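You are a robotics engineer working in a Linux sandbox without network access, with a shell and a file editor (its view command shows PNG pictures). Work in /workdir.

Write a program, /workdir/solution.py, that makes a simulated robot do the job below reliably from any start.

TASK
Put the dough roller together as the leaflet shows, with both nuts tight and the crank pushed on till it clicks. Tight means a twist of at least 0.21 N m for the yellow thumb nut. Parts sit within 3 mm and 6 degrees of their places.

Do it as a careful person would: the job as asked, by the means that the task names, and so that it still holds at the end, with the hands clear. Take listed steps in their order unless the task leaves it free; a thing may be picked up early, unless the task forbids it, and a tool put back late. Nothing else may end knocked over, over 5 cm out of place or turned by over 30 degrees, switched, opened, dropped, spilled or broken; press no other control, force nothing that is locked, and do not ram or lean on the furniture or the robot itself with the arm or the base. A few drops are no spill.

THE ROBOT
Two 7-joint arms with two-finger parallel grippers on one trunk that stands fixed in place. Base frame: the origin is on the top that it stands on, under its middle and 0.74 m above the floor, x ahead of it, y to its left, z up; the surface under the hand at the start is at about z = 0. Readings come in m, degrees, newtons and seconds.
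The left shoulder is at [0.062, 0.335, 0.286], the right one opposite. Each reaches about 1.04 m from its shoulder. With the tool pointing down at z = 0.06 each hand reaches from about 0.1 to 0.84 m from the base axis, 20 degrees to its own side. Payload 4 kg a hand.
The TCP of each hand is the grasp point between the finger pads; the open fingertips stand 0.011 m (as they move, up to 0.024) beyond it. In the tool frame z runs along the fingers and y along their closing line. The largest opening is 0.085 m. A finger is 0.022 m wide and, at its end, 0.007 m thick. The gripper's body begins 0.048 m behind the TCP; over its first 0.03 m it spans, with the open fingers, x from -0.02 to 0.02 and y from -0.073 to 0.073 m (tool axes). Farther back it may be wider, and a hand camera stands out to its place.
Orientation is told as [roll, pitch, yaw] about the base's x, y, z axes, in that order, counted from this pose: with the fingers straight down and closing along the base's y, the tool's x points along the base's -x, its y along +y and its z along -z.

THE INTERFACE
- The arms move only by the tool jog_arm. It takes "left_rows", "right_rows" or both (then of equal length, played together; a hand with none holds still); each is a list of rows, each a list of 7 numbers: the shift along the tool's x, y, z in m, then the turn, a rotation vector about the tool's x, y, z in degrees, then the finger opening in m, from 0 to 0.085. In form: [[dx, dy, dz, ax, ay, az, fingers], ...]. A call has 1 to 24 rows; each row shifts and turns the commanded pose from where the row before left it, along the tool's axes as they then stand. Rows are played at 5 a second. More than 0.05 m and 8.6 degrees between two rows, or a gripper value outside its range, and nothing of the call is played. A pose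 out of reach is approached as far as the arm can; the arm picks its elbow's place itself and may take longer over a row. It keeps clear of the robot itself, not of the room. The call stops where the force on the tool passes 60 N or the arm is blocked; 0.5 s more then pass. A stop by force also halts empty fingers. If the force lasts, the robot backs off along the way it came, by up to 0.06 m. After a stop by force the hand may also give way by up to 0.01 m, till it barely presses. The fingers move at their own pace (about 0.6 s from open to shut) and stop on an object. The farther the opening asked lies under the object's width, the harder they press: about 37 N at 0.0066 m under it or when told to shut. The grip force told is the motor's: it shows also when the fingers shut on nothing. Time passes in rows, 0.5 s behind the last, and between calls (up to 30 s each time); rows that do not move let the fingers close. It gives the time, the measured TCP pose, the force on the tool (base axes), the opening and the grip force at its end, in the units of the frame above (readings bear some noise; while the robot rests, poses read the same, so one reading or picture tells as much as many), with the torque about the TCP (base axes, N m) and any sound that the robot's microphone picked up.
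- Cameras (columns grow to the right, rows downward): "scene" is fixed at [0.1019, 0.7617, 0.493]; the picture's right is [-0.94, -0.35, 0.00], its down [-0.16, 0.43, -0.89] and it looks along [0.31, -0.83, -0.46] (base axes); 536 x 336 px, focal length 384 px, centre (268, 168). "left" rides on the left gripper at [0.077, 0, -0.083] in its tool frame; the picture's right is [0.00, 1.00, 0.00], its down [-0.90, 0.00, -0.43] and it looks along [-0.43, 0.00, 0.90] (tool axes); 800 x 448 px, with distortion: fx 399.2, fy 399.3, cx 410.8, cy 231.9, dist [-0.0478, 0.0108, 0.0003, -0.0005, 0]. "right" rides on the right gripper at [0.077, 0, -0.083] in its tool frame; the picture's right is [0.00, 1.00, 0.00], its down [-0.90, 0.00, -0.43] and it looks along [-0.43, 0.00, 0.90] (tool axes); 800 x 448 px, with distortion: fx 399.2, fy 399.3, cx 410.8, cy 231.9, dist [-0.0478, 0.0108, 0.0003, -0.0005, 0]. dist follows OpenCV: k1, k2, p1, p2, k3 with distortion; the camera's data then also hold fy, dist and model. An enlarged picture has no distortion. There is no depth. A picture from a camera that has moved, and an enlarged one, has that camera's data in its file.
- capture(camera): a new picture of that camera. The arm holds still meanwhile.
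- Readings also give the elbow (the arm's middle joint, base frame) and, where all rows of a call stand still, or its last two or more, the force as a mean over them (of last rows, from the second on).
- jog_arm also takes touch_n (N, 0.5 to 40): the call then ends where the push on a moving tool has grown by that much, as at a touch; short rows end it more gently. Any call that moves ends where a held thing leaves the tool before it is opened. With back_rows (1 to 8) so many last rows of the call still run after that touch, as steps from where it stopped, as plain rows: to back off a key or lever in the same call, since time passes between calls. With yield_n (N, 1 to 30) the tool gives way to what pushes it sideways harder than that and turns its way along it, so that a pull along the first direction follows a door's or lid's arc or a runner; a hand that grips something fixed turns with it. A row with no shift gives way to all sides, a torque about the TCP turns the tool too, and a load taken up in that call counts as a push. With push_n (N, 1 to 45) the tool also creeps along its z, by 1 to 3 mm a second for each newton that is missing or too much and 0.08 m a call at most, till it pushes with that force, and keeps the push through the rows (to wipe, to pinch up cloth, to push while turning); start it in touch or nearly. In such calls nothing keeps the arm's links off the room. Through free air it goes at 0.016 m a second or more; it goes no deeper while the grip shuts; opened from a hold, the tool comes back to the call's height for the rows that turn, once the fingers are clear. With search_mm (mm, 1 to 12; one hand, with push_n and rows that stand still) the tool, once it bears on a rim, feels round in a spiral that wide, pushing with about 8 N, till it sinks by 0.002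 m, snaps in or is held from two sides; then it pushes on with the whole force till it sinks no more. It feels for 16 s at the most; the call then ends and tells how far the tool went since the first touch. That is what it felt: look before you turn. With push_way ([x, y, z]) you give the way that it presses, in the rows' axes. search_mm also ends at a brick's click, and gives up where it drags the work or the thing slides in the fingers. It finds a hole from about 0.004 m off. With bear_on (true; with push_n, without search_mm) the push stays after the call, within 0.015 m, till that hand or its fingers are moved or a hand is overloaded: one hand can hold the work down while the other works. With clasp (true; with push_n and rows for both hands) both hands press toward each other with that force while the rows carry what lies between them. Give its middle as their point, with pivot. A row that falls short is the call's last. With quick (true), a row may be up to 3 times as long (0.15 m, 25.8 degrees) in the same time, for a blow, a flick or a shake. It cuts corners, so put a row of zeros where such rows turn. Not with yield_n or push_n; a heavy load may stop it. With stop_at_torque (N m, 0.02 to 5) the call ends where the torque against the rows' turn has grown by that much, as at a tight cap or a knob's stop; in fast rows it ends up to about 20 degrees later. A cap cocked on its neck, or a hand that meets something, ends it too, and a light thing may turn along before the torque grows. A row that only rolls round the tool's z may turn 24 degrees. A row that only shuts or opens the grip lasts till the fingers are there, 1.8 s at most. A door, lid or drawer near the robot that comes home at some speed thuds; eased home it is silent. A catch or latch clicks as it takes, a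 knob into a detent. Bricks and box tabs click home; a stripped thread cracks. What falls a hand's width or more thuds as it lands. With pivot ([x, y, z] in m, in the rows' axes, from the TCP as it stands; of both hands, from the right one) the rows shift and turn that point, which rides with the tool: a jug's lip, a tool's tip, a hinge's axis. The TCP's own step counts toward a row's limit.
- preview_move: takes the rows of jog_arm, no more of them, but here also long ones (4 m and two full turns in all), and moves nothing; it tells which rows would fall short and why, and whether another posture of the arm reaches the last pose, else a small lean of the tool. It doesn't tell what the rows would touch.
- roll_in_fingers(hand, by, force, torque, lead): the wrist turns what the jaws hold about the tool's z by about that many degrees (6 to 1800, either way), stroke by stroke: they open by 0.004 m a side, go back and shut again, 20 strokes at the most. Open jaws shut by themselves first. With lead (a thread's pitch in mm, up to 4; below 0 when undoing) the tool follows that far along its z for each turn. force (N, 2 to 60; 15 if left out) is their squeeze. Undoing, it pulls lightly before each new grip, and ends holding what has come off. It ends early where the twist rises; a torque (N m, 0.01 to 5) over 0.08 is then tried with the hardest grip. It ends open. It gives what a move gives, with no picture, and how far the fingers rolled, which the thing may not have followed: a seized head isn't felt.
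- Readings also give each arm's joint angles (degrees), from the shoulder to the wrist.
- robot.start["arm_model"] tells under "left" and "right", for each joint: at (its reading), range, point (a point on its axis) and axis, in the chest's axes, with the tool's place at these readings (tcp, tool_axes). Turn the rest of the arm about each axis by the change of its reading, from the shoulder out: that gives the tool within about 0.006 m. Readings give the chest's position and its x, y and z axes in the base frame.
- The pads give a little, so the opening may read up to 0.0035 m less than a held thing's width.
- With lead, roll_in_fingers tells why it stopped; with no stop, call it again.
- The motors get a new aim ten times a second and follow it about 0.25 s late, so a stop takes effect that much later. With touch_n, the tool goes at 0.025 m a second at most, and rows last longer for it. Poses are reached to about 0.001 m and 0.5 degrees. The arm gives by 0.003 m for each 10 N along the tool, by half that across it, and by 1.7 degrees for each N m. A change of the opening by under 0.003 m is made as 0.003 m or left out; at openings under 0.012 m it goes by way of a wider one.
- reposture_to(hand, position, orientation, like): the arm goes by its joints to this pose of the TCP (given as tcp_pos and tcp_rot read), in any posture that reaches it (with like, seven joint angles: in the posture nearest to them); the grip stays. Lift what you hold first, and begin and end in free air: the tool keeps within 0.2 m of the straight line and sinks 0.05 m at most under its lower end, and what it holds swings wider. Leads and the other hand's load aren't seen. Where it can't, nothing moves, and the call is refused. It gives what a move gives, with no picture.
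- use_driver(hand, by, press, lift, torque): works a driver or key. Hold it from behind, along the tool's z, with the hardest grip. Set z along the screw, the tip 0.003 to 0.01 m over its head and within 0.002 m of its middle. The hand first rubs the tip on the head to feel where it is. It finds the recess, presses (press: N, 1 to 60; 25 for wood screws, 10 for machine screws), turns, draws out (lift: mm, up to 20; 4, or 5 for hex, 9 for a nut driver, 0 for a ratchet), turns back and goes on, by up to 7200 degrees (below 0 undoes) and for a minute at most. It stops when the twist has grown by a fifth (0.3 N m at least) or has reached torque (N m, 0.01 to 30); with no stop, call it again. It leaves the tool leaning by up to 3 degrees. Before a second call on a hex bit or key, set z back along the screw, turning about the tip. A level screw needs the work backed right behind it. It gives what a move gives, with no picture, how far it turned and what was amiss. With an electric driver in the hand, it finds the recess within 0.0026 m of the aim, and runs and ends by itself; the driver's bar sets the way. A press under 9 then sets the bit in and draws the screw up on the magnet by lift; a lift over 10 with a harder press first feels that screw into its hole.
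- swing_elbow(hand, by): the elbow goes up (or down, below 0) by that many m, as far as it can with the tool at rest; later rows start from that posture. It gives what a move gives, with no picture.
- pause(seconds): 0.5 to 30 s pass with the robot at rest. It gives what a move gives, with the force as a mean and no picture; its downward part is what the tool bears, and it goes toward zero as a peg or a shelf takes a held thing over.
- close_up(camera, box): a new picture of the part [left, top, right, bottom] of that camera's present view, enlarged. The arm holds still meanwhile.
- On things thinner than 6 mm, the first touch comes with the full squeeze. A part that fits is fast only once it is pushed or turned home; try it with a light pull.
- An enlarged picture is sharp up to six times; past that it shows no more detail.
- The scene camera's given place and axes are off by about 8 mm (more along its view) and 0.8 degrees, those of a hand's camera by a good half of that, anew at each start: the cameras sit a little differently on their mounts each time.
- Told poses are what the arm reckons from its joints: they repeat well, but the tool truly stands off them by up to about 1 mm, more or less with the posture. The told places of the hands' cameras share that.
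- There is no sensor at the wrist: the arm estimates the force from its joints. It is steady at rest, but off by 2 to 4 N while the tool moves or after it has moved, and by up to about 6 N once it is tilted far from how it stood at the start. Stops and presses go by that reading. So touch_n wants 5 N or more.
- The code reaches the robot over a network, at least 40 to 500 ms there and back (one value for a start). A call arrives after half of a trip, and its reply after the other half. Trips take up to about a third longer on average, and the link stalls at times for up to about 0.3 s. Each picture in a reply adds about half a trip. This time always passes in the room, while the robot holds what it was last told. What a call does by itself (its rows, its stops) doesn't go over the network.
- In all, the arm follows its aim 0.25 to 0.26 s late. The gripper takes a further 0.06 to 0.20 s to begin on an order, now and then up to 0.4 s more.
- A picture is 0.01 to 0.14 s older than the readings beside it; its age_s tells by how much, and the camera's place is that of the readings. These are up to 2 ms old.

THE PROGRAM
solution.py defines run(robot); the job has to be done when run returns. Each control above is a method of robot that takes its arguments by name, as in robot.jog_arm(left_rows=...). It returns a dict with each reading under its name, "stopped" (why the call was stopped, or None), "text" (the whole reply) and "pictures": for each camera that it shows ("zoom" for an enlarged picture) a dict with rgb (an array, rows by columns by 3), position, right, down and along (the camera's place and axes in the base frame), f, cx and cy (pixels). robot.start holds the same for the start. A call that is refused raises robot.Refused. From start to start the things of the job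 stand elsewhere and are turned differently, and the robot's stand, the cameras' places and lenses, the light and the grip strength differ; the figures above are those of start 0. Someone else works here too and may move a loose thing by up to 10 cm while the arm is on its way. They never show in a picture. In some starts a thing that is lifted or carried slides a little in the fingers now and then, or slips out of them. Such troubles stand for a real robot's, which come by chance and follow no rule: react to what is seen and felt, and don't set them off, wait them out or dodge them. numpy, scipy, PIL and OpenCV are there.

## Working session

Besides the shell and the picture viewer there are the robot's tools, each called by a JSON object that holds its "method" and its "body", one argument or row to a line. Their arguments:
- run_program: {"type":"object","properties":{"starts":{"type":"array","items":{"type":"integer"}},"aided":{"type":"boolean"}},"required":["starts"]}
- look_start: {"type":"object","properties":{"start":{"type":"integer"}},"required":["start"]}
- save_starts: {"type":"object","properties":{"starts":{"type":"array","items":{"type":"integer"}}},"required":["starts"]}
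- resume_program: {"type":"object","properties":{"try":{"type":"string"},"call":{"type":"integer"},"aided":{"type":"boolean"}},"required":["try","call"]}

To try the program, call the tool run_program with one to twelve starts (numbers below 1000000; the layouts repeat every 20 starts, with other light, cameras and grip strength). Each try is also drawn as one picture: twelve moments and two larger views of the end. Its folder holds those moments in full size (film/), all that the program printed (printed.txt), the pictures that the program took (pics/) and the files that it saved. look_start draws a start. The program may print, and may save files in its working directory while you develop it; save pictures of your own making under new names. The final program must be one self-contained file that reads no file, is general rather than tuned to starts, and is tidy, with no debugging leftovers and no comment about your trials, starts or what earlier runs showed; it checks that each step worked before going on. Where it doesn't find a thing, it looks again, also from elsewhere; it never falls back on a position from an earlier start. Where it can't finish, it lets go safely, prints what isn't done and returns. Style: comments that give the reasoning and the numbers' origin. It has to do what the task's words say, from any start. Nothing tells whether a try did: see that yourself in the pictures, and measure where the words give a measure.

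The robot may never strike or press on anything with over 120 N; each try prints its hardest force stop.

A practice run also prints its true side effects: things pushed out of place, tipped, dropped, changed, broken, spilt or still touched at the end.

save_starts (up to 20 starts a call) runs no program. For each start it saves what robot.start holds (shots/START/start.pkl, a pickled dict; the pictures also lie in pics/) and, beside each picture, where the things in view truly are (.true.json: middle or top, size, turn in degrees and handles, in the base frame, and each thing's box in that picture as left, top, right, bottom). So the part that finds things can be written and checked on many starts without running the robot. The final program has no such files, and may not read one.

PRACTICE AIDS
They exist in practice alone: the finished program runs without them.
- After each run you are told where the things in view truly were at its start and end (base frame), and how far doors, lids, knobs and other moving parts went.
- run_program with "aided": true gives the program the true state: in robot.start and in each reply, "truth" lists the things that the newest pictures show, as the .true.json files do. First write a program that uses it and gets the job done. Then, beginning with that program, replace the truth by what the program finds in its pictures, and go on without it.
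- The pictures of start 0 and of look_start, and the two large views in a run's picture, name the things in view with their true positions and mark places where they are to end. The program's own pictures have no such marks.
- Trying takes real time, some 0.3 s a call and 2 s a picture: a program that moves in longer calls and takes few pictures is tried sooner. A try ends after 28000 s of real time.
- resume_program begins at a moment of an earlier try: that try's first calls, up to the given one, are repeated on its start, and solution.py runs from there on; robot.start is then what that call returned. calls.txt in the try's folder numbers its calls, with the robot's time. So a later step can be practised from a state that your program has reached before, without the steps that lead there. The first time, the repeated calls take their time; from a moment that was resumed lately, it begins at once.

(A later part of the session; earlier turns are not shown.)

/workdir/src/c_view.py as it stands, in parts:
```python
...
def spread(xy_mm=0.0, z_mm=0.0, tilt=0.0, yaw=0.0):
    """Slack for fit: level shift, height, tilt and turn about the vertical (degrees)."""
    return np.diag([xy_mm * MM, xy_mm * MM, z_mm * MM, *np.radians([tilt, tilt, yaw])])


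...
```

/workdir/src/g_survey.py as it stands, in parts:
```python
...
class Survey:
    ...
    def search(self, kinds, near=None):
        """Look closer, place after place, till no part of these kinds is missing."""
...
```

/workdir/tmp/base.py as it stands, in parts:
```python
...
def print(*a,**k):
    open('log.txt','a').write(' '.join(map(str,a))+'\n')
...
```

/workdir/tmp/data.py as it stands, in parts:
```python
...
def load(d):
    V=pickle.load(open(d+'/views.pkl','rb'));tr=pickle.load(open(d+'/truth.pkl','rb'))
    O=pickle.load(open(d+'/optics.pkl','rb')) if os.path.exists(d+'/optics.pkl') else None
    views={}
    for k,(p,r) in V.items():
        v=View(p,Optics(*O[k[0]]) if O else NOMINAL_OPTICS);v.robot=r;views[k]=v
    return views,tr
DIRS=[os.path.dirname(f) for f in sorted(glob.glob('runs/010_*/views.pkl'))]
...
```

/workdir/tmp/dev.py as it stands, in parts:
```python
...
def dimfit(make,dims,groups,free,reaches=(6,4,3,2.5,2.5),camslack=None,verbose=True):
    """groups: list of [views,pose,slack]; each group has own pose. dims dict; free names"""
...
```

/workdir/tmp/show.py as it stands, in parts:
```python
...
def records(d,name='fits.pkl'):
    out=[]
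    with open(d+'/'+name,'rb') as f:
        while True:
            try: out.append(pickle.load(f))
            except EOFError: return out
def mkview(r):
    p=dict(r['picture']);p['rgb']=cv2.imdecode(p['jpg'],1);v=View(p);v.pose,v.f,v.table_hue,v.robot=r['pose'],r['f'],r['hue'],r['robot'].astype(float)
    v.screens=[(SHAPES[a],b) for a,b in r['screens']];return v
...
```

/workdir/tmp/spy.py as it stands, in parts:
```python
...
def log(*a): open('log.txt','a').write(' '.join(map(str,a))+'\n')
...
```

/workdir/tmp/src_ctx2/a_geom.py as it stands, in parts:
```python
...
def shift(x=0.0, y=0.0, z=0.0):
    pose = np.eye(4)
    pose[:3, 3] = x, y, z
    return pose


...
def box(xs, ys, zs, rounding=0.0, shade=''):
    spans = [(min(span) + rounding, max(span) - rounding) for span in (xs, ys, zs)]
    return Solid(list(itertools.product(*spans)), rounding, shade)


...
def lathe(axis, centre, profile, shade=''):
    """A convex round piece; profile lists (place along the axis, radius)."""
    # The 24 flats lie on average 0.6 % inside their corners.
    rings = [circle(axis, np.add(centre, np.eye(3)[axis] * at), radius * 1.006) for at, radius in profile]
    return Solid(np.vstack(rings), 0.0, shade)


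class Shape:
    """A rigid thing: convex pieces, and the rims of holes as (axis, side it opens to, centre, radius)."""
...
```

```bash
cd /workdir; cl(){ sed -e 's/{"[a-z]* joints allow[^}]*\]}//' -e 's/"[a-z]* joints allow[^]]*\]//' | cut -c1-210; }; echo 16; sed -n '/PLAN 4/,/Traceback/p' runs/011_start16/log.txt | cl; echo 19;  sed -n '/PLAN 2/,/Traceback/p' runs/011_start19/log.txt | cl; echo 0; sed -n '/PLAN 8/,/Traceback/p' runs/011_start0/log.txt | cl; echo 8; sed -n '/PLAN 8/,/Traceback/p' runs/011_start8/log.txt | cl
```

```text
16
PLAN 4 red block right 1.4 [189.37 238.19  21.4 ] tilt 10 slide 0.0 
  #193 t356 jog r 2  [334.2 184.4 232.9] [  -0.1    0.3 -179.8] F [ 2.9 -1.8 -1.2] M [ 0.16  0.66 -0.04] w 43.7 0.1 
  #194 t357 jog r 2  [334.6 184.6 260.3] [  -0.2    0.3 -179.8] F [ 2.8 -2.  -0.4] M [ 0.31  0.56 -0.03] w 43.7 0.1 
  #195 t361 rep r   [191.1 235.8 259.8] [ -0.1  -9.8 133.4] F [ 1.  -1.8 -0.1] M [0.18 0.32 0.13] w 43.7 0.1 
  #196 t362 jog r 6  [191.5 236.2 121.8] [ -0.1  -9.9 133.5] F [0.7 0.7 0.5] M [-0.27  0.22  0.18] w 43.7 0.0 
  #198 capture {'camera': 'right'}
    notice 0.4s lost [] new [] shifted [('red block', array([ 1.89, -1.12,  0.  ]))]
  #199 t366 jog r 2  [193.4 234.7  96.5] [  0.2 -10.1 132.9] F [ 1.6 -0.3 -0.1] M [ 0.08  0.35 -0.03] w 43.7 0.1 
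  #200 t368 jog r 9 {'touch_n': 10} [192.8 234.9  51.8] [  0.  -10.4 133.6] F [ 1.4 -0.2 -0.1] M [-0.1   0.35  0.26] w 43.7 0.2 
  #201 t370 jog r 2  [193.  235.   52.1] [  0.  -10.4 133.5] F [ 1.3 -0.2  0.2] M [-0.09  0.32  0.22] w 23.1 44.1 
  #202 t372 jog r 7  [193.  235.8 132.1] [  0.2  -9.7 132.9] F [ 0.7  0.4 -1.1] M [-0.12  0.19  0.09] w 23.1 43.5 
  #204 close_up {'camera': 'right', 'box': [268, 199, 554, 360]}
    fit see_load red block q 0.83 moved [ 0.33 -1.06 -0.29] [-0.27 -0.23  0.11]
  #205 t375 jog r 2  [192.5 235.1 179.7] [  0.2  -9.6 132.9] F [ 1.6 -0.4 -1. ] M [0.08 0.37 0.03] w 23.1 43.7 
  #206 t388 rep r   [331.3  34.7 231. ] [  0.  -10.3  -0.4] F [ 0.4 -0.8 -0.6] M [ 0.29  0.13 -0.02] w 23.1 43.6 
  #208 close_up {'camera': 'right', 'box': [159, 108, 667, 393]}
    fit see_load red block q 0.83 moved [ 0.71 -1.3  -0.03] [-0.18  0.06 -0.01]
    fit see_both frame q 0.77 moved [ 1.27 -0.72  0.45] [-0.01 -0.04  0.17]
  #209 t390 jog r 1  [332.6  34.2 231.8] [  0.1 -10.7   0.4] F [-0.4 -1.6 -0.6] M [0.22 0.01 0.  ] w 23.1 44.3 
  #211 t393 jog r 1  [331.9  34.7 232.9] [  0.  -10.2  -0.1] F [ 0.2 -1.6 -1.3] M [ 0.16  0.01 -0.04] w 23.1 44.0 
  #213 t396 jog r 1  [331.9  35.2 231.7] [  0.6 -10.6  -0.1] F [ 0.3 -1.9 -1.7] M [0.22 0.02 0.11] w 23.1 44.0 
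  #215 t398 jog r 1  [332.5  34.2 231.6] [ -0.1 -10.2   0. ] F [ 0.5 -1.7 -2. ] M [ 0.33  0.21 -0.09] w 23.1 43.7 
  #217 t402 jog r 6 {'touch_n': 10} [331.8  35.  204.2] [  0.  -10.7  -0.1] F [ 0.3 -2.  -0.5] M [0.3  0.24 0.01] w 23.1 43.8 
  #219 close_up {'camera': 'right', 'box': [155, 109, 660, 392]}
    fit see_load red block q 0.84 moved [-0.01 -0.14  0.05] [0.06 0.1  0.03]
    fit see_both frame q 0.58 moved [-0.09 -0.03 -0.08] [-0.01  0.05  0.21]
  #220 t405 jog r 1  [332.1  35.1 204.4] [  0.6 -10.6   0.4] F [ 0.3 -2.5 -0.5] M [ 0.33  0.37 -0.04] w 23.1 43.4 
  #222 t408 jog r 20 {'touch_n': 10} [332.   35.  198.5] [  0.5 -10.7   0.2] F [-0.2 -3.5 -0.1] M [0.36 0.15 0.09] w 23.1 43.6 {'stopped': "stopped in row 4 (right hand): the force on the tool changed by as muc
Traceback (most recent call last):
19
PLAN 2 steel roller left 0.9 [378.79 362.54  33.5 ] tilt 0 slide 0.0 
  #118 t244 rep r   [ 300.3 -439.8  399.9] [  0.2   0.  179.9] F [ 0.2 -0.1  1.2] M [ 0.11  0.15 -0.11] w 32.0 0.1 
  #119 t245 jog l 2  [299.4 469.9 400.1] [ -0.1   0.2 179.9] F [ 0.7  0.1 -0.9] M [0.01 0.17 0.03] w 60.0 0.1 
  #120 t250 rep l   [385.  376.6 116.2] [ 0.2  0.  67.3] F [1.2 0.1 0.3] M [0.08 0.19 0.01] w 60.0 0.0 
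  #122 capture {'camera': 'left'}
    notice 0.0s lost [] new [] shifted []
  #123 t254 jog l 2  [384.5 375.7  90.6] [-0.1  0.  67. ] F [ 0.4 -0.8  0.9] M [ 0.18  0.05 -0.16] w 60.0 0.1 
  #124 t256 jog l 9 {'touch_n': 10} [385.1 377.2  45.9] [ 0.  0. 67.] F [ 1.7  0.6 -0.5] M [ 0.08  0.31 -0.12] w 60.0 0.1 
  #125 t258 jog l 2  [384.8 377.4  47. ] [ 0.  -0.1 67.4] F [ 1.2  0.2 -0.4] M [-0.17  0.31 -0.13] w 39.2 32.7 
  #126 t260 jog l 7  [384.2 376.6 126.1] [ 0.   0.  67.4] F [ 0.1 -0.2 -5.3] M [0.16 0.06 0.  ] w 39.2 32.4 
  #128 close_up {'camera': 'left', 'box': [0, 0, 800, 448]}
    fit see_load steel roller q 0.54 moved [ 1.03  1.24 -0.41] [-0.08 -0.09  0.31]
  #129 t264 jog l 6  [383.8 376.7 259.6] [ 0.   0.  67.5] F [ 1.2  0.6 -6.1] M [-0.03  0.27 -0.22] w 39.2 32.2 
  #130 t269 rep l   [335.7  58.4 260.1] [ 0.3  0.  89.9] F [ 1.1  0.9 -5.2] M [ 0.06  0.19 -0.13] w 39.2 33.1 
  #131 t270 jog l 2  [333.8  59.2 215.1] [ 0.  -0.2 89.6] F [ 1.6 -0.1 -4.2] M [ 0.12  0.28 -0.01] w 39.2 32.5 
  #133 close_up {'camera': 'left', 'box': [0, 0, 800, 448]}
    fit see_load steel roller q 0.65 moved [-0.01 -0.65 -2.66] [ 0.58  0.   -0.08]
    fit see_both frame q 0.78 moved [ 0.05 -0.56  1.28] [ 0.    0.02 -0.06]
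  #134 t273 jog l 1  [336.   58.  219.2] [ 0.1  0.5 89.6] F [ 0.7  0.3 -3.9] M [0.05 0.14 0.05] w 39.2 32.7 
  #136 t275 jog l 1  [335.2  59.3 219.9] [ 0.1  0.5 89.9] F [ 0.7 -0.3 -3.4] M [0.11 0.2  0.08] w 39.2 32.5 
  #138 t282 jog l 21 {'touch_n': 10} [334.4  57.5 114.3] [ 0.2  1.  89.6] F [-0.3 -0.6 -4.7] M [ 0.16 -0.04 -0.14] w 39.2 32.4 
  #140 close_up {'camera': 'left', 'box': [0, 0, 800, 448]}
    fit see_load steel roller q 0.68 moved [ 0.32 -0.22  0.09] [ 0.53 -0.09 -0.01]
    fit see_both frame q 0.73 moved [ 0.29 -0.33  0.69] [ 0.01 -0.02  0.05]
  #141 t285 jog l 1  [334.7  59.2 115.1] [ 0.2  1.  89.6] F [ 0.2 -0.4 -4.4] M [ 0.13  0.02 -0.11] w 39.2 32.5 
  #143 t287 jog l 1  [335.7  58.5 116.4] [ 0.2  1.  90.2] F [ 0.4  0.6 -4.6] M [ 0.   -0.04 -0.16] w 39.2 33.0 
  #145 t290 jog l 1  [335.4  59.2 115.7] [-0.1  1.3 89.6] F [ 1.1  0.  -5.7] M [ 0.06  0.06 -0.17] w 39.2 33.2 
  #147 t293 jog l 1  [334.5  58.4 115.7] [ 0.2  0.8 90.1] F [ 2.  -0.1 -5.7] M [ 0.11  0.13 -0.2 ] w 39.2 32.7 
  #149 t296 jog l 7 {'touch_n': 10} [334.7  59.2 108.4] [ 0.3  1.  90. ] F [ 0.1 -0.2 -3.5] M [ 0.01  0.04 -0.28] w 39.2 32.5 {'stopped': "stopped in row 4 (left hand): the force on the tool changed by as much 
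Traceback (most recent call last):
0
PLAN 8 top plate right 1.9 [ 296.07 -366.42   16.25] tilt 20 slide 0.0 
  #318 t558 jog r 2  [ 331.8 -114.9  219.2] [  0.2  12.1 179.8] F [ 0.1 -3.2  0.6] M [ 0.55 -0.1   0.13] w 31.5 0.1 
  #319 t559 jog r 2  [ 331.1 -115.1  260.5] [  0.1  12.1 179.8] F [-0.1 -2.   0.4] M [ 0.45 -0.13  0.13] w 31.5 0.0 
  #320 t563 rep r   [ 301.8 -365.6  260.1] [   0.   -20.  -169.6] F [-1.5 -1.5  2.6] M [ 0.34 -0.37 -0.03] w 31.5 0.0 
  #321 t565 jog r 7  [ 301.2 -365.6  104.3] [  -0.1  -20.1 -169.1] F [-0.6 -1.8  1.2] M [ 0.4  -0.27 -0.02] w 31.5 0.1 
  #323 capture {'camera': 'right'}
    notice 0.2s lost [] new [] shifted []
  #324 t568 jog r 1  [ 301.6 -366.    79.5] [  -0.1  -20.  -169.1] F [-0.1 -1.9  1.6] M [ 0.44 -0.24  0.02] w 31.5 0.0 
  #325 t570 jog r 10 {'touch_n': 10} [ 301.1 -366.4   34.4] [   0.   -20.  -169.1] F [-0.5 -1.9 -0.1] M [ 0.35 -0.04 -0.05] w 31.5 0.0 
  #326 t572 jog r 2  [ 301.  -366.4   34.4] [   0.   -20.  -169.1] F [-0.4 -1.8 -0.1] M [ 0.33 -0.06 -0.04] w 0.0 29.1 
Traceback (most recent call last):
8
PLAN 8 top plate left 1.1 [ 363.08 -245.21   16.25] tilt 0 slide 0.0 
  #343 t604 jog l 2  [335.6 -65.6 218.8] [  -0.3    0.1 -179.8] F [-0.6 -2.1 -0.4] M [ 0.25 -0.03  0.12] w 31.6 0.0 
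  #344 t606 jog l 2  [335.3 -65.3 260.4] [  -0.3    0.1 -179.7] F [-0.5 -0.7 -0.5] M [-0.15 -0.16 -0.01] w 31.6 0.1 
  #345 t610 rep l   [ 363.2 -245.3  259.3] [ 0.1 -0.2 93.5] F [-0.5 -0.4  1.7] M [-0.2  -0.01  0.07] w 31.6 0.1 
  #346 t612 jog l 7  [ 363.5 -245.9  106.2] [-0.1  0.4 93.6] F [ 0.1 -0.5  1.6] M [-0.01 -0.02  0.06] w 31.6 0.2 
  #348 capture {'camera': 'left'}
    notice 0.1s lost [] new [] shifted []
  #349 t616 jog l 2  [ 362.1 -245.    79.6] [ 0.1 -0.3 94. ] F [-0.2 -0.4  2.3] M [-0.09 -0.07  0.07] w 31.6 0.0 
  #350 t618 jog l 9 {'touch_n': 10} [ 361.8 -244.8   35.4] [ 0.1 -0.2 93.5] F [-0.1 -1.6  1.3] M [ 0.13 -0.15  0.11] w 31.6 0.1 
  #351 t619 jog l 2  [ 361.6 -244.6   36.9] [-0.3  0.  93.5] F [-0.3 -1.8  1. ] M [ 0.   -0.25  0.23] w 13.9 38.4 
  #352 t622 jog l 7  [ 363.1 -244.9  115.4] [ 0.   0.1 94. ] F [-0.1 -0.2 -2.7] M [-0.22  0.13  0.02] w 13.9 39.0 
  #354 close_up {'camera': 'left', 'box': [56, 36, 792, 448]}
    fit see_load top plate q 0.74 moved [-0.18 -0.21  0.17] [-0.06  0.26  0.09]
  #355 t626 jog l 6  [ 363.5 -245.1  259.2] [ 0.  0. 94.] F [ 0.7 -1.  -2. ] M [0.12 0.04 0.1 ] w 13.9 39.0 
  #356 t629 rep l   [335.2  11.1 260.2] [-0.4 -0.1 89.9] F [-1.4 -1.5 -1.6] M [ 0.27 -0.46  0.18] w 13.9 39.1 
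  #357 t630 jog l 2  [333.9  10.7 227. ] [-0.4 -0.2 89.9] F [-0.9  0.4 -1.5] M [-0.16 -0.15  0.27] w 13.9 39.1 
  #359 close_up {'camera': 'left', 'box': [0, 0, 800, 448]}
    fit see_load top plate q 0.78 moved [-0.01 -0.41  0.31] [ 0.01 -0.01 -0.04]
    fit see_both frame q 0.76 moved [-0.1  -0.88  0.47] [-0.03  0.01 -0.17]
  #360 t633 jog l 1  [335.2  10.2 228.3] [ 0.2  0.2 89.9] F [-0.3 -1.6 -2.2] M [ 0.18 -0.13 -0.09] w 13.9 38.3 
  #362 t636 jog l 1  [333.8  11.1 227.3] [-0.4 -0.1 89.4] F [ 1.   0.1 -1.2] M [-0.1   0.1   0.23] w 13.9 39.0 
  #364 t638 jog l 1  [334.6  10.6 228. ] [-0.4 -0.1 89.9] F [ 0.1  0.7 -1.3] M [0.   0.02 0.12] w 13.9 38.5 
  #366 t642 jog l 5 {'touch_n': 10} [334.6  10.5 207.2] [-0.2  0.3 89.9] F [-0.3  0.  -0.7] M [-0.02 -0.09  0.11] w 13.9 38.8 
  #368 close_up {'camera': 'left', 'box': [0, 0, 800, 448]}
    fit see_load top plate q 0.79 moved [-0.13  0.51 -0.13] [ 0.02 -0.03  0.01]
    fit see_both frame q 0.83 moved [-0.03  0.18  0.52] [-0.03  0.01  0.02]
  #369 t645 jog l 1  [334.5   9.9 207.8] [-0.4 -0.2 89.9] F [ 0.  -0.2 -0.4] M [ 0.   -0.06  0.15] w 13.9 39.1 
  #371 t649 jog l 7 {'touch_n': 10} [335.5  10.1 187.1] [ 0.   0.  89.5] F [-2.  -0.6 -0.9] M [-0.14 -0.29  0.12] w 13.9 38.8 {'stopped': "stopped in row 7 (left hand): the force on the tool changed by as much 
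Traceback (most recent call last):
```

```bash
cd /workdir; grep -h "#222" runs/011_start16/log.txt | cut -c150-; python3 tmp/show.py runs/011_start19 2 122 128 133 140; cp tmp/a.png tmp/b.png; python3 tmp/show.py runs/011_start16 2 198 204 208 219
```

```text
n row 4 (right hand): the force on the tool changed by as much as was asked; the commanded pose now lies on the row's line, as far along as the tool got", "right joints allow a turn about the tool's z of": [340.0, -110.0], 'stopped in row 4 (right hand)': "the force on the tool changed by as much as was asked; the commanded pose now lies on the row's line, as far along as the tool got"}
```

View /workdir/tmp/b.png

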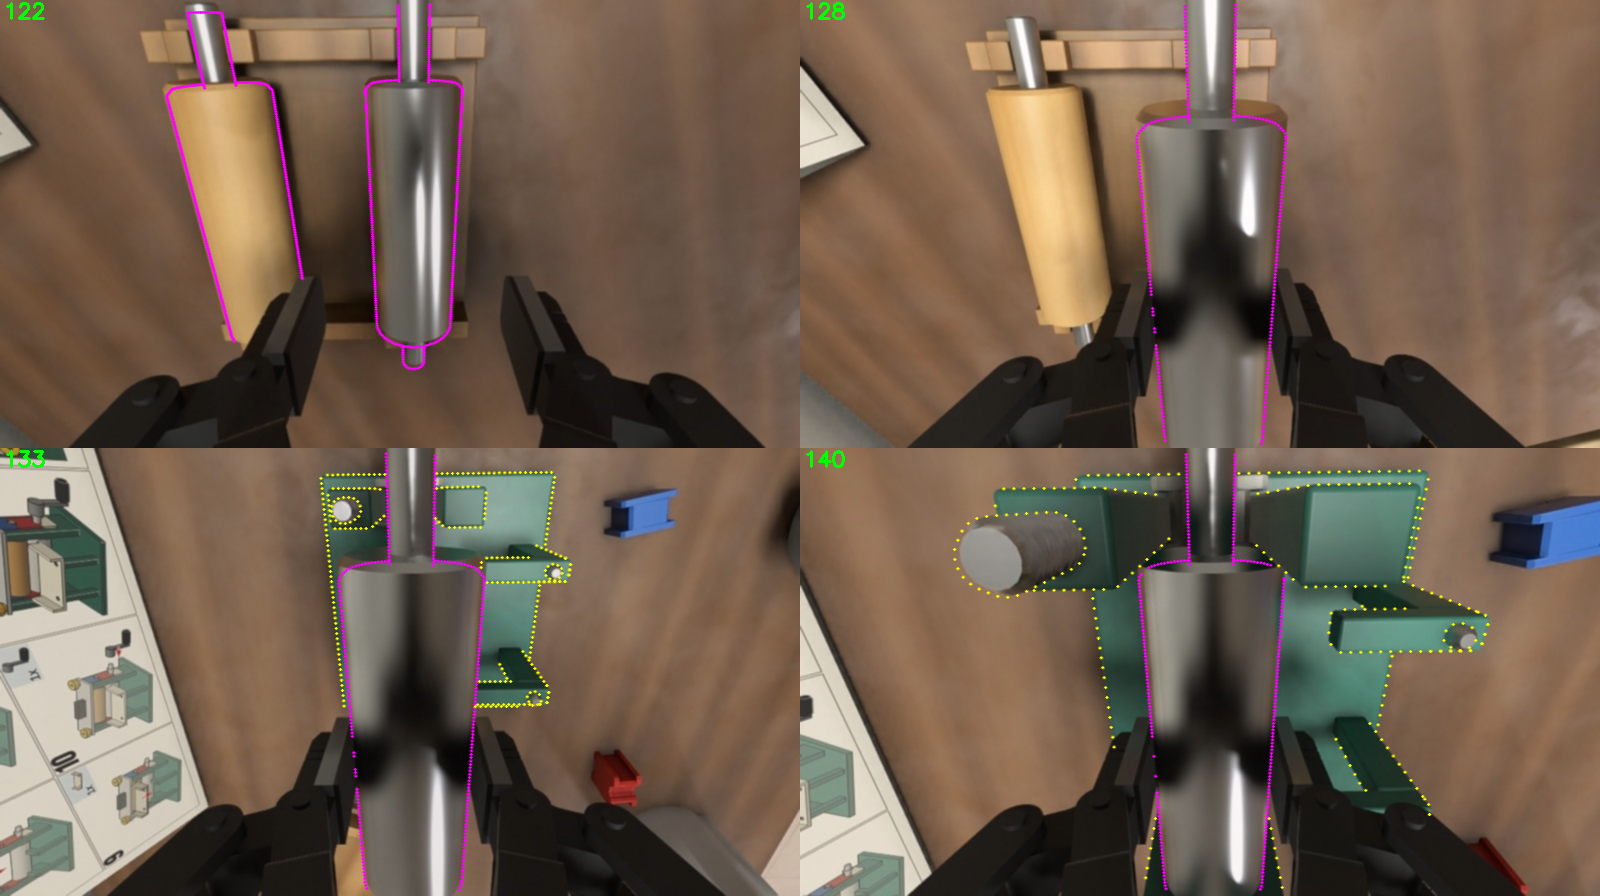

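View /workdir/tmp/a.png

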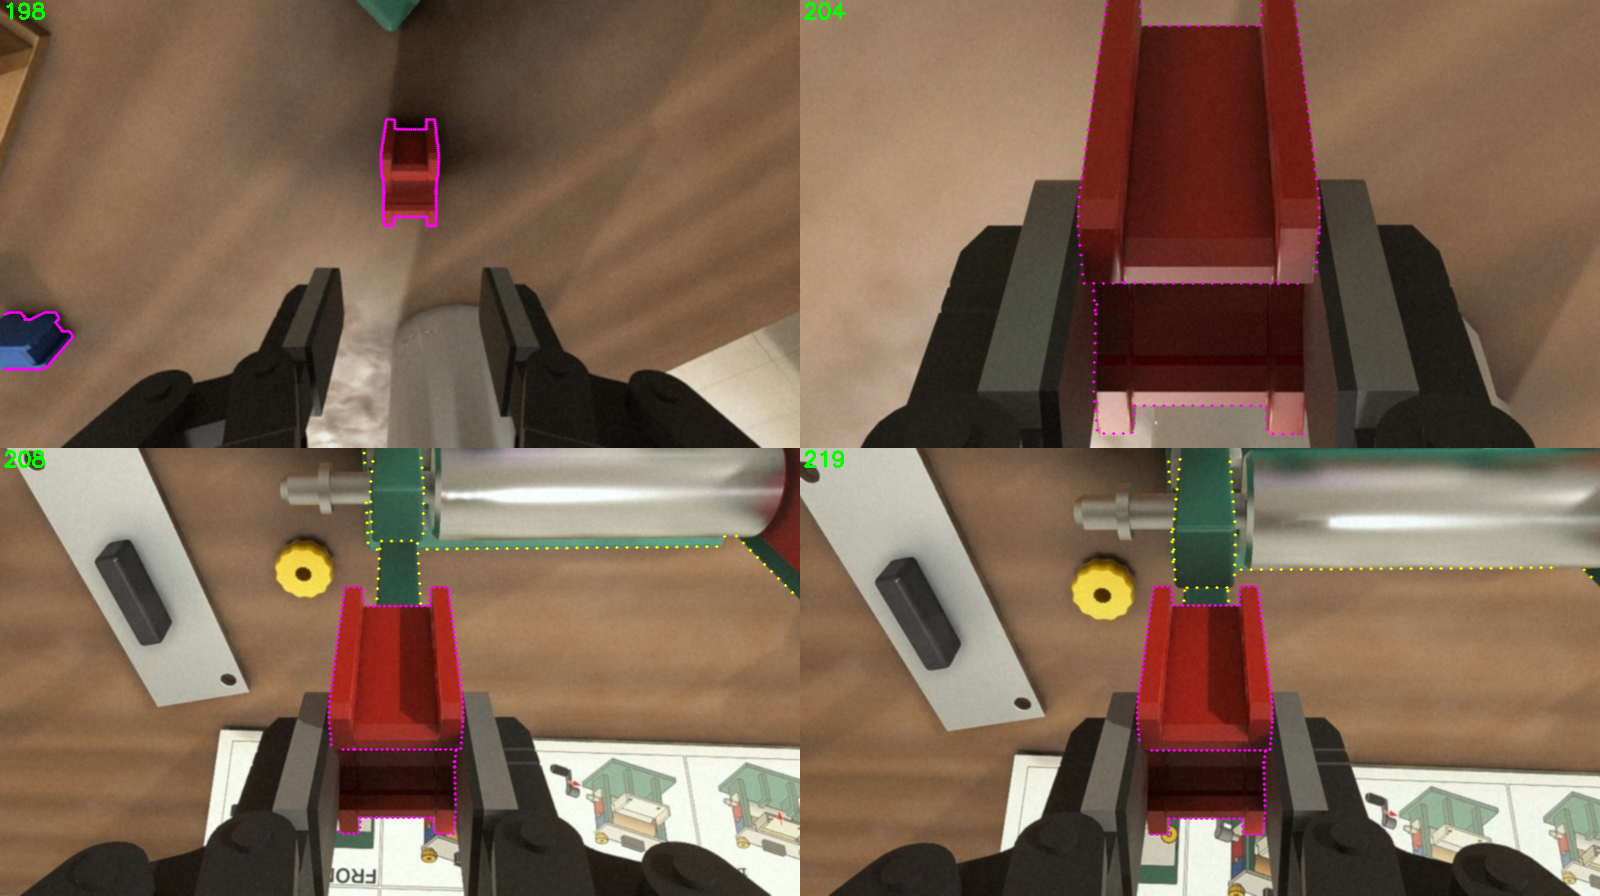

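```bash
cd /workdir; cat > tmp/seat.py <<'E'
import re,sys
for d in sys.argv[1:]:
    txt=open(d+'/log.txt').read()
    for blk in txt.split('PLAN ')[1:]:
        L=[l for l in blk.split('\n') if re.match(r'  #\d+ t',l)]
        P=lambda l:[list(map(float,x.split())) for x in re.findall(r'\[([-\d\. e]+)\]',l)[:3]]
        g=[i for i,l in enumerate(L) if float(re.search(r' w [-\d\.]+ ([-\d\.]+)',l).group(1))>15]
        if g:
            a,b=P(L[g[0]]),P(L[g[-1]]);print(d[-2:],blk.split('\n')[0][:18],'dz',round(b[0][2]-a[0][2],1),'F',b[2],'stopped' in L[g[-1]],re.search(r' w ([-\d\.]+ [-\d\.]+)',L[g[-1]]).group(1))
E
python3 tmp/seat.py runs/011_start{0,8,16} | grep -v "white\|blue"
cat > tmp/t14.py <<'E'
from show import *
def make(post=148,stud=167.5,brk=87.4,peg=93.5,foot=12,sy=75.5,sx=20.1,slot=13.6,outer=29.7,th=7,sill=47.5,studx=21.6,fx=80,fy=92,pegx=-60.4,pegy=40.2):
    solids = [box((-fx, fx), (-fy, fy), (0, foot), 1.5, 'green')]
    for side in (1, -1):
        po, br = (side * (sy - th), side * (sy + th)), (side * (pegy - 6), side * (pegy + 6))
        solids += [box((sx - outer, sx + outer), po, (10, sill), 1.2, 'green'),
                   box((sx - outer, sx - slot), po, (45, post), 1.2, 'green'),
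                   box((sx + slot, sx + outer), po, (45, post), 1.2, 'green'),
                   lathe(2, (sx-side*studx,side*sy, 0), [(post, 4), (stud - 2.6, 4), (stud, 2.85)], 'steel'),
                   box((-70.3, -52.4), br, (10, brk), 1.2, 'green'),
                   box((-70.3, -22.2), br, (brk - 12, brk), 1.2, 'green'),
                   lathe(2, (pegx, side * pegy, 0), [(brk, 4), (peg - 2.1, 4), (peg, 2.4)], 'steel')]
    return Shape(solids)
import inspect
dims={k:v.default for k,v in inspect.signature(make).parameters.items()}
from data import load,DIRS
G=[]
for d in DIRS[:3]:
    views,tr=load(d);F=[np.array(t['centre']) for t in tr if 'frame' in t['name']][0]*[1,1,0]
    G+=[[[v],shift(*F),spread(3,3,.3,.3)] for k,v in views.items() if k[1] in('c0','c1','c4') and k[0]=='left']
for d in('runs/011_start0','runs/011_start8'):
    G+=[[[mkview(r)],r['bodies'][0][1],spread(2,2,.3,.3)] for r in records(d) if r['tag']=='frame'][1:12:2]
print(len(G))
D=dimfit(make,dims,G,['post','stud','brk','peg','foot','sx','slot','outer','th','sill','studx','sy','pegx','pegy','fx'],reaches=(4,3,2.5))
print(np.array([g[1][2,3] for g in G])*1000)
E
python3 tmp/t14.py
```

```text
t0 2 steel roller lef dz 42.6 F [-1.3, 0.2, 3.0] False 39.3 36.3
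t0 3 red block right  dz 76.8 F [0.5, -3.2, 9.5] False 23.1 36.8
t0 4 red block right  dz 76.6 F [-0.9, -2.0, 2.8] True 23.1 36.8
t0 5 wooden roller le dz 88.6 F [-1.0, 0.3, 5.9] False 39.3 36.6
t0 8 top plate right  dz 0.0 F [-0.4, -1.8, -0.1] False 0.0 29.1
t8 2 steel roller rig dz 42.5 F [-1.6, 1.2, 0.6] False 39.1 38.8
t8 3 red block right  dz 76.9 F [0.1, -0.4, 6.7] False 23.2 38.6
t8 4 red block right  dz 76.8 F [0.3, -0.4, 7.4] False 23.2 38.6
t8 5 wooden roller le dz 85.2 F [-1.1, 0.8, 6.2] False 39.1 38.4
t8 8 top plate left 1 dz 150.2 F [-2.0, -0.6, -0.9] True 13.9 38.8
16 2 steel roller lef dz 42.3 F [0.2, 0.9, 1.8] False 39.3 43.0
16 3 red block right  dz 77.0 F [0.7, -3.3, 3.4] False 23.1 43.9
16 4 red block right  dz 146.4 F [-0.2, -3.5, -0.1] True 23.1 43.6
21
{'post': (148.19, 0.14), 'stud': (166.6, 0.15), 'brk': (87.66, 0.14), 'peg': (93.55, 0.18), 'foot': (12.0, 0.17), 'sx': (20.01, 0.04), 'slot': (13.65, 0.03), 'outer': (29.58, 0.03), 'th': (6.99, 0.01), 'sill': (47.75, 0.26), 'studx': (21.63, 0.04), 'sy': (75.39, 0.04), 'pegx': (-60.39, 0.06), 'pegy': (40.21, 0.02), 'fx': (79.94, 0.04)} q [0.8  0.8  0.74 0.79 0.83 0.78 0.77 0.79 0.72 0.67 0.67 0.66 0.78 0.82 0.71 0.84 0.72 0.75 0.78 0.77 0.8 ]
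[1.143 1.007 0.655 0.601 0.745 0.653 1.069 1.034 0.839 1.91  1.589 3.088 1.259 1.545 2.603 1.7   1.978 2.448 1.91  1.326 1.564]
```

```bash
cd /workdir; cat > tmp/cl <<'E'
#!/bin/bash
sed -E -e 's/"[a-z]* joints allow[^]]*\]//' -e "s/\{'stopped': \"stopped in row ([0-9]+) \([a-z]* hand\): the force on the tool changed.*/TOUCH\1/" -e 's/\{\}//' -e 's/  +/ /g' -e 's/\[ /[/g' | cut -c1-${1:-190}
E
chmod +x tmp/cl; sed -n '/PLAN 5/,/SNAP/p' runs/011_start0/log.txt | tmp/cl 130; grep -h "see_load" runs/011_start*/log.txt | awk '{gsub(/\[|\]/," "); for(i=1;i<=NF;i++) if($i=="moved"){m=sqrt($(i+1)^2+$(i+2)^2+$(i+3)^2); if(m>2.2) print}}'
```

```text
PLAN 5 wooden roller left 0.9 [476.83 241.77 33.5 ] tilt 0 slide 0.0 
 #224 t398 rep r [300.4 -470.3 400.5] [0. 0. 179.8] F [0.1 -2. 0.3] M [0.33 -0.06 -0.05] w 31.5 0.0 
 #225 t399 jog l 2 [299.8 469.9 399.8] [0.1 0.1 180. ] F [0.8 -0.2 -1.5] M [0.12 0.08 -0.1 ] w 60.3 0.1 
 #226 t407 rep l [476.8 241.7 116.1] [-0.2 0.1 -77.2] F [0.8 0.8 0.4] M [-0.16 0.07 -0.08] w 60.3 0.1 
 #228 capture {'camera': 'left'}
 notice 0.1s lost [] new [] shifted []
 #229 t410 jog l 2 [477.9 242.3 90.8] [0.2 0.2 -76.7] F [0.2 0.1 1.1] M [-0.08 0.07 -0.05] w 60.3 0.1 
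 #230 t413 jog l 9 {'touch_n': 10} [476.8 241.8 46.1] [0.3 -0.3 -76.7] F [0. 1. 1.3] M [-0.13 -0.08 -0.03] w 60.3 0.0 
 #231 t415 jog l 2 [476.8 241.8 46.1] [0.3 -0.3 -76.7] F [-0.2 1. 0.9] M [-0.22 -0.19 -0.02] w 39.3 36.7 
 #232 t417 jog l 7 [477.3 242.1 126.1] [-0.1 0.1 -77.4] F [1.4 -0.2 -2.1] M [-0.01 0.16 -0.02] w 39.3 37.3 
 #234 close_up {'camera': 'left', 'box': [0, 0, 800, 448]}
 fit see_load wooden roller q 0.67 moved [-0.4 0.48 1.04] [0.47 0.2 -0.14]
 #235 t421 jog l 6 [477.7 242.3 260.9] [-0.1 0.1 -77.3] F [0.9 0.1 -2. ] M [0.02 0.07 -0.2 ] w 39.3 36.6 
 #236 t429 rep l [334.2 -40.2 260.4] [0.1 -0.7 90.4] F [0.3 -0.5 -2.7] M [0.12 0.07 -0.05] w 39.3 36.8 
 #237 t430 jog l 2 [335.1 -40.4 213.2] [0. -0.3 89.9] F [0.7 -0.2 -1.1] M [-0.1 0.05 -0.02] w 39.3 36.7 
 #239 close_up {'camera': 'left', 'box': [0, 0, 800, 448]}
 fit see_load wooden roller q 0.73 moved [-0.72 -0.49 -3.37] [-0.12 0.15 0.1 ]
 fit see_both frame q 0.7 moved [-0.18 -0.83 1.33] [0.01 -0. -0.1 ]
 #240 t433 jog l 1 [335.2 -41.2 218.6] [0.2 -0.8 89.9] F [1.9 -0.3 -2.8] M [-0.08 0.23 -0.02] w 39.3 36.9 
 #242 t436 jog l 1 [334.7 -40.1 218.7] [0. -0.4 89.9] F [0.9 0.2 -3. ] M [-0.09 0.01 -0.02] w 39.3 36.9 
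 #244 t438 jog l 1 [335.2 -41.4 219.3] [0. -0.4 89.9] F [1.1 -0.2 -2.1] M [-0.04 0.06 -0.03] w 39.3 36.9 
 #246 t441 jog l 1 [334.5 -40.1 218.4] [-0.3 -1. 89.9] F [0.2 -0.6 -1.2] M [0.05 -0.12 -0.05] w 39.3 37.1 
 #248 t446 jog l 13 {'touch_n': 10} [334.9 -40.4 157.1] [-0.1 -0.6 89.9] F [0.3 -1.7 -1.7] M [0.19 -0.05 0.05] w 39.3 37.4 
 #250 close_up {'camera': 'left', 'box': [0, 0, 800, 448]}
 fit see_load wooden roller q 0.85 moved [0.07 0.1 0.53] [0.52 -0.04 0.04]
 fit see_both frame q 0.73 moved [-0.05 -0.09 0.9 ] [0.02 -0.01 0.01]
 #251 t448 jog l 1 [335.3 -40.5 157.2] [0.2 0. 89.9] F [0. -0.6 -1.7] M [0.03 -0.01 -0.07] w 39.3 36.7 
 #253 t452 jog l 7 {'touch_n': 10} [335.3 -40.8 134.7] [-0.1 -0.1 89.6] F [-1. 0.3 5.9] M [0.37 0.09 0.01] w 39.3 36.6 
 #254 t454 jog l 2 [335.4 -40.7 135. ] [-0.1 -0.1 89.6] F [0. -1.6 0.6] M [0.3 0.04 -0.05] w 48.3 0.0 
 #255 t455 jog l 2 [334.2 -40.6 154.7] [-0.1 -0.1 89.6] F [0.6 -0.2 -1.2] M [-0.11 -0.02 -0.13] w 48.3 0.2 
 #256 t457 jog l 6 [334.9 -41.4 218.3] [0. -0.1 90.1] F [1.5 -0.2 -1.1] M [-0.04 0.18 -0.14] w 48.3 0.1 
 #258 capture {'camera': 'left'}
 TRUTH wooden roller [0.336, -0.04, 0.119] 179.0 90
SNAP s6 258
    fit see_load wooden roller q 0.73 moved  -0.72 -0.49 -3.37   -0.12  0.15  0.1  
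    fit see_load blue block q 0.8 moved   1.11 -0.37 -4.41   -0.23 -2.76 -0.3  
    fit see_load steel roller q 0.65 moved  -0.01 -0.65 -2.66    0.58  0.   -0.08 
```

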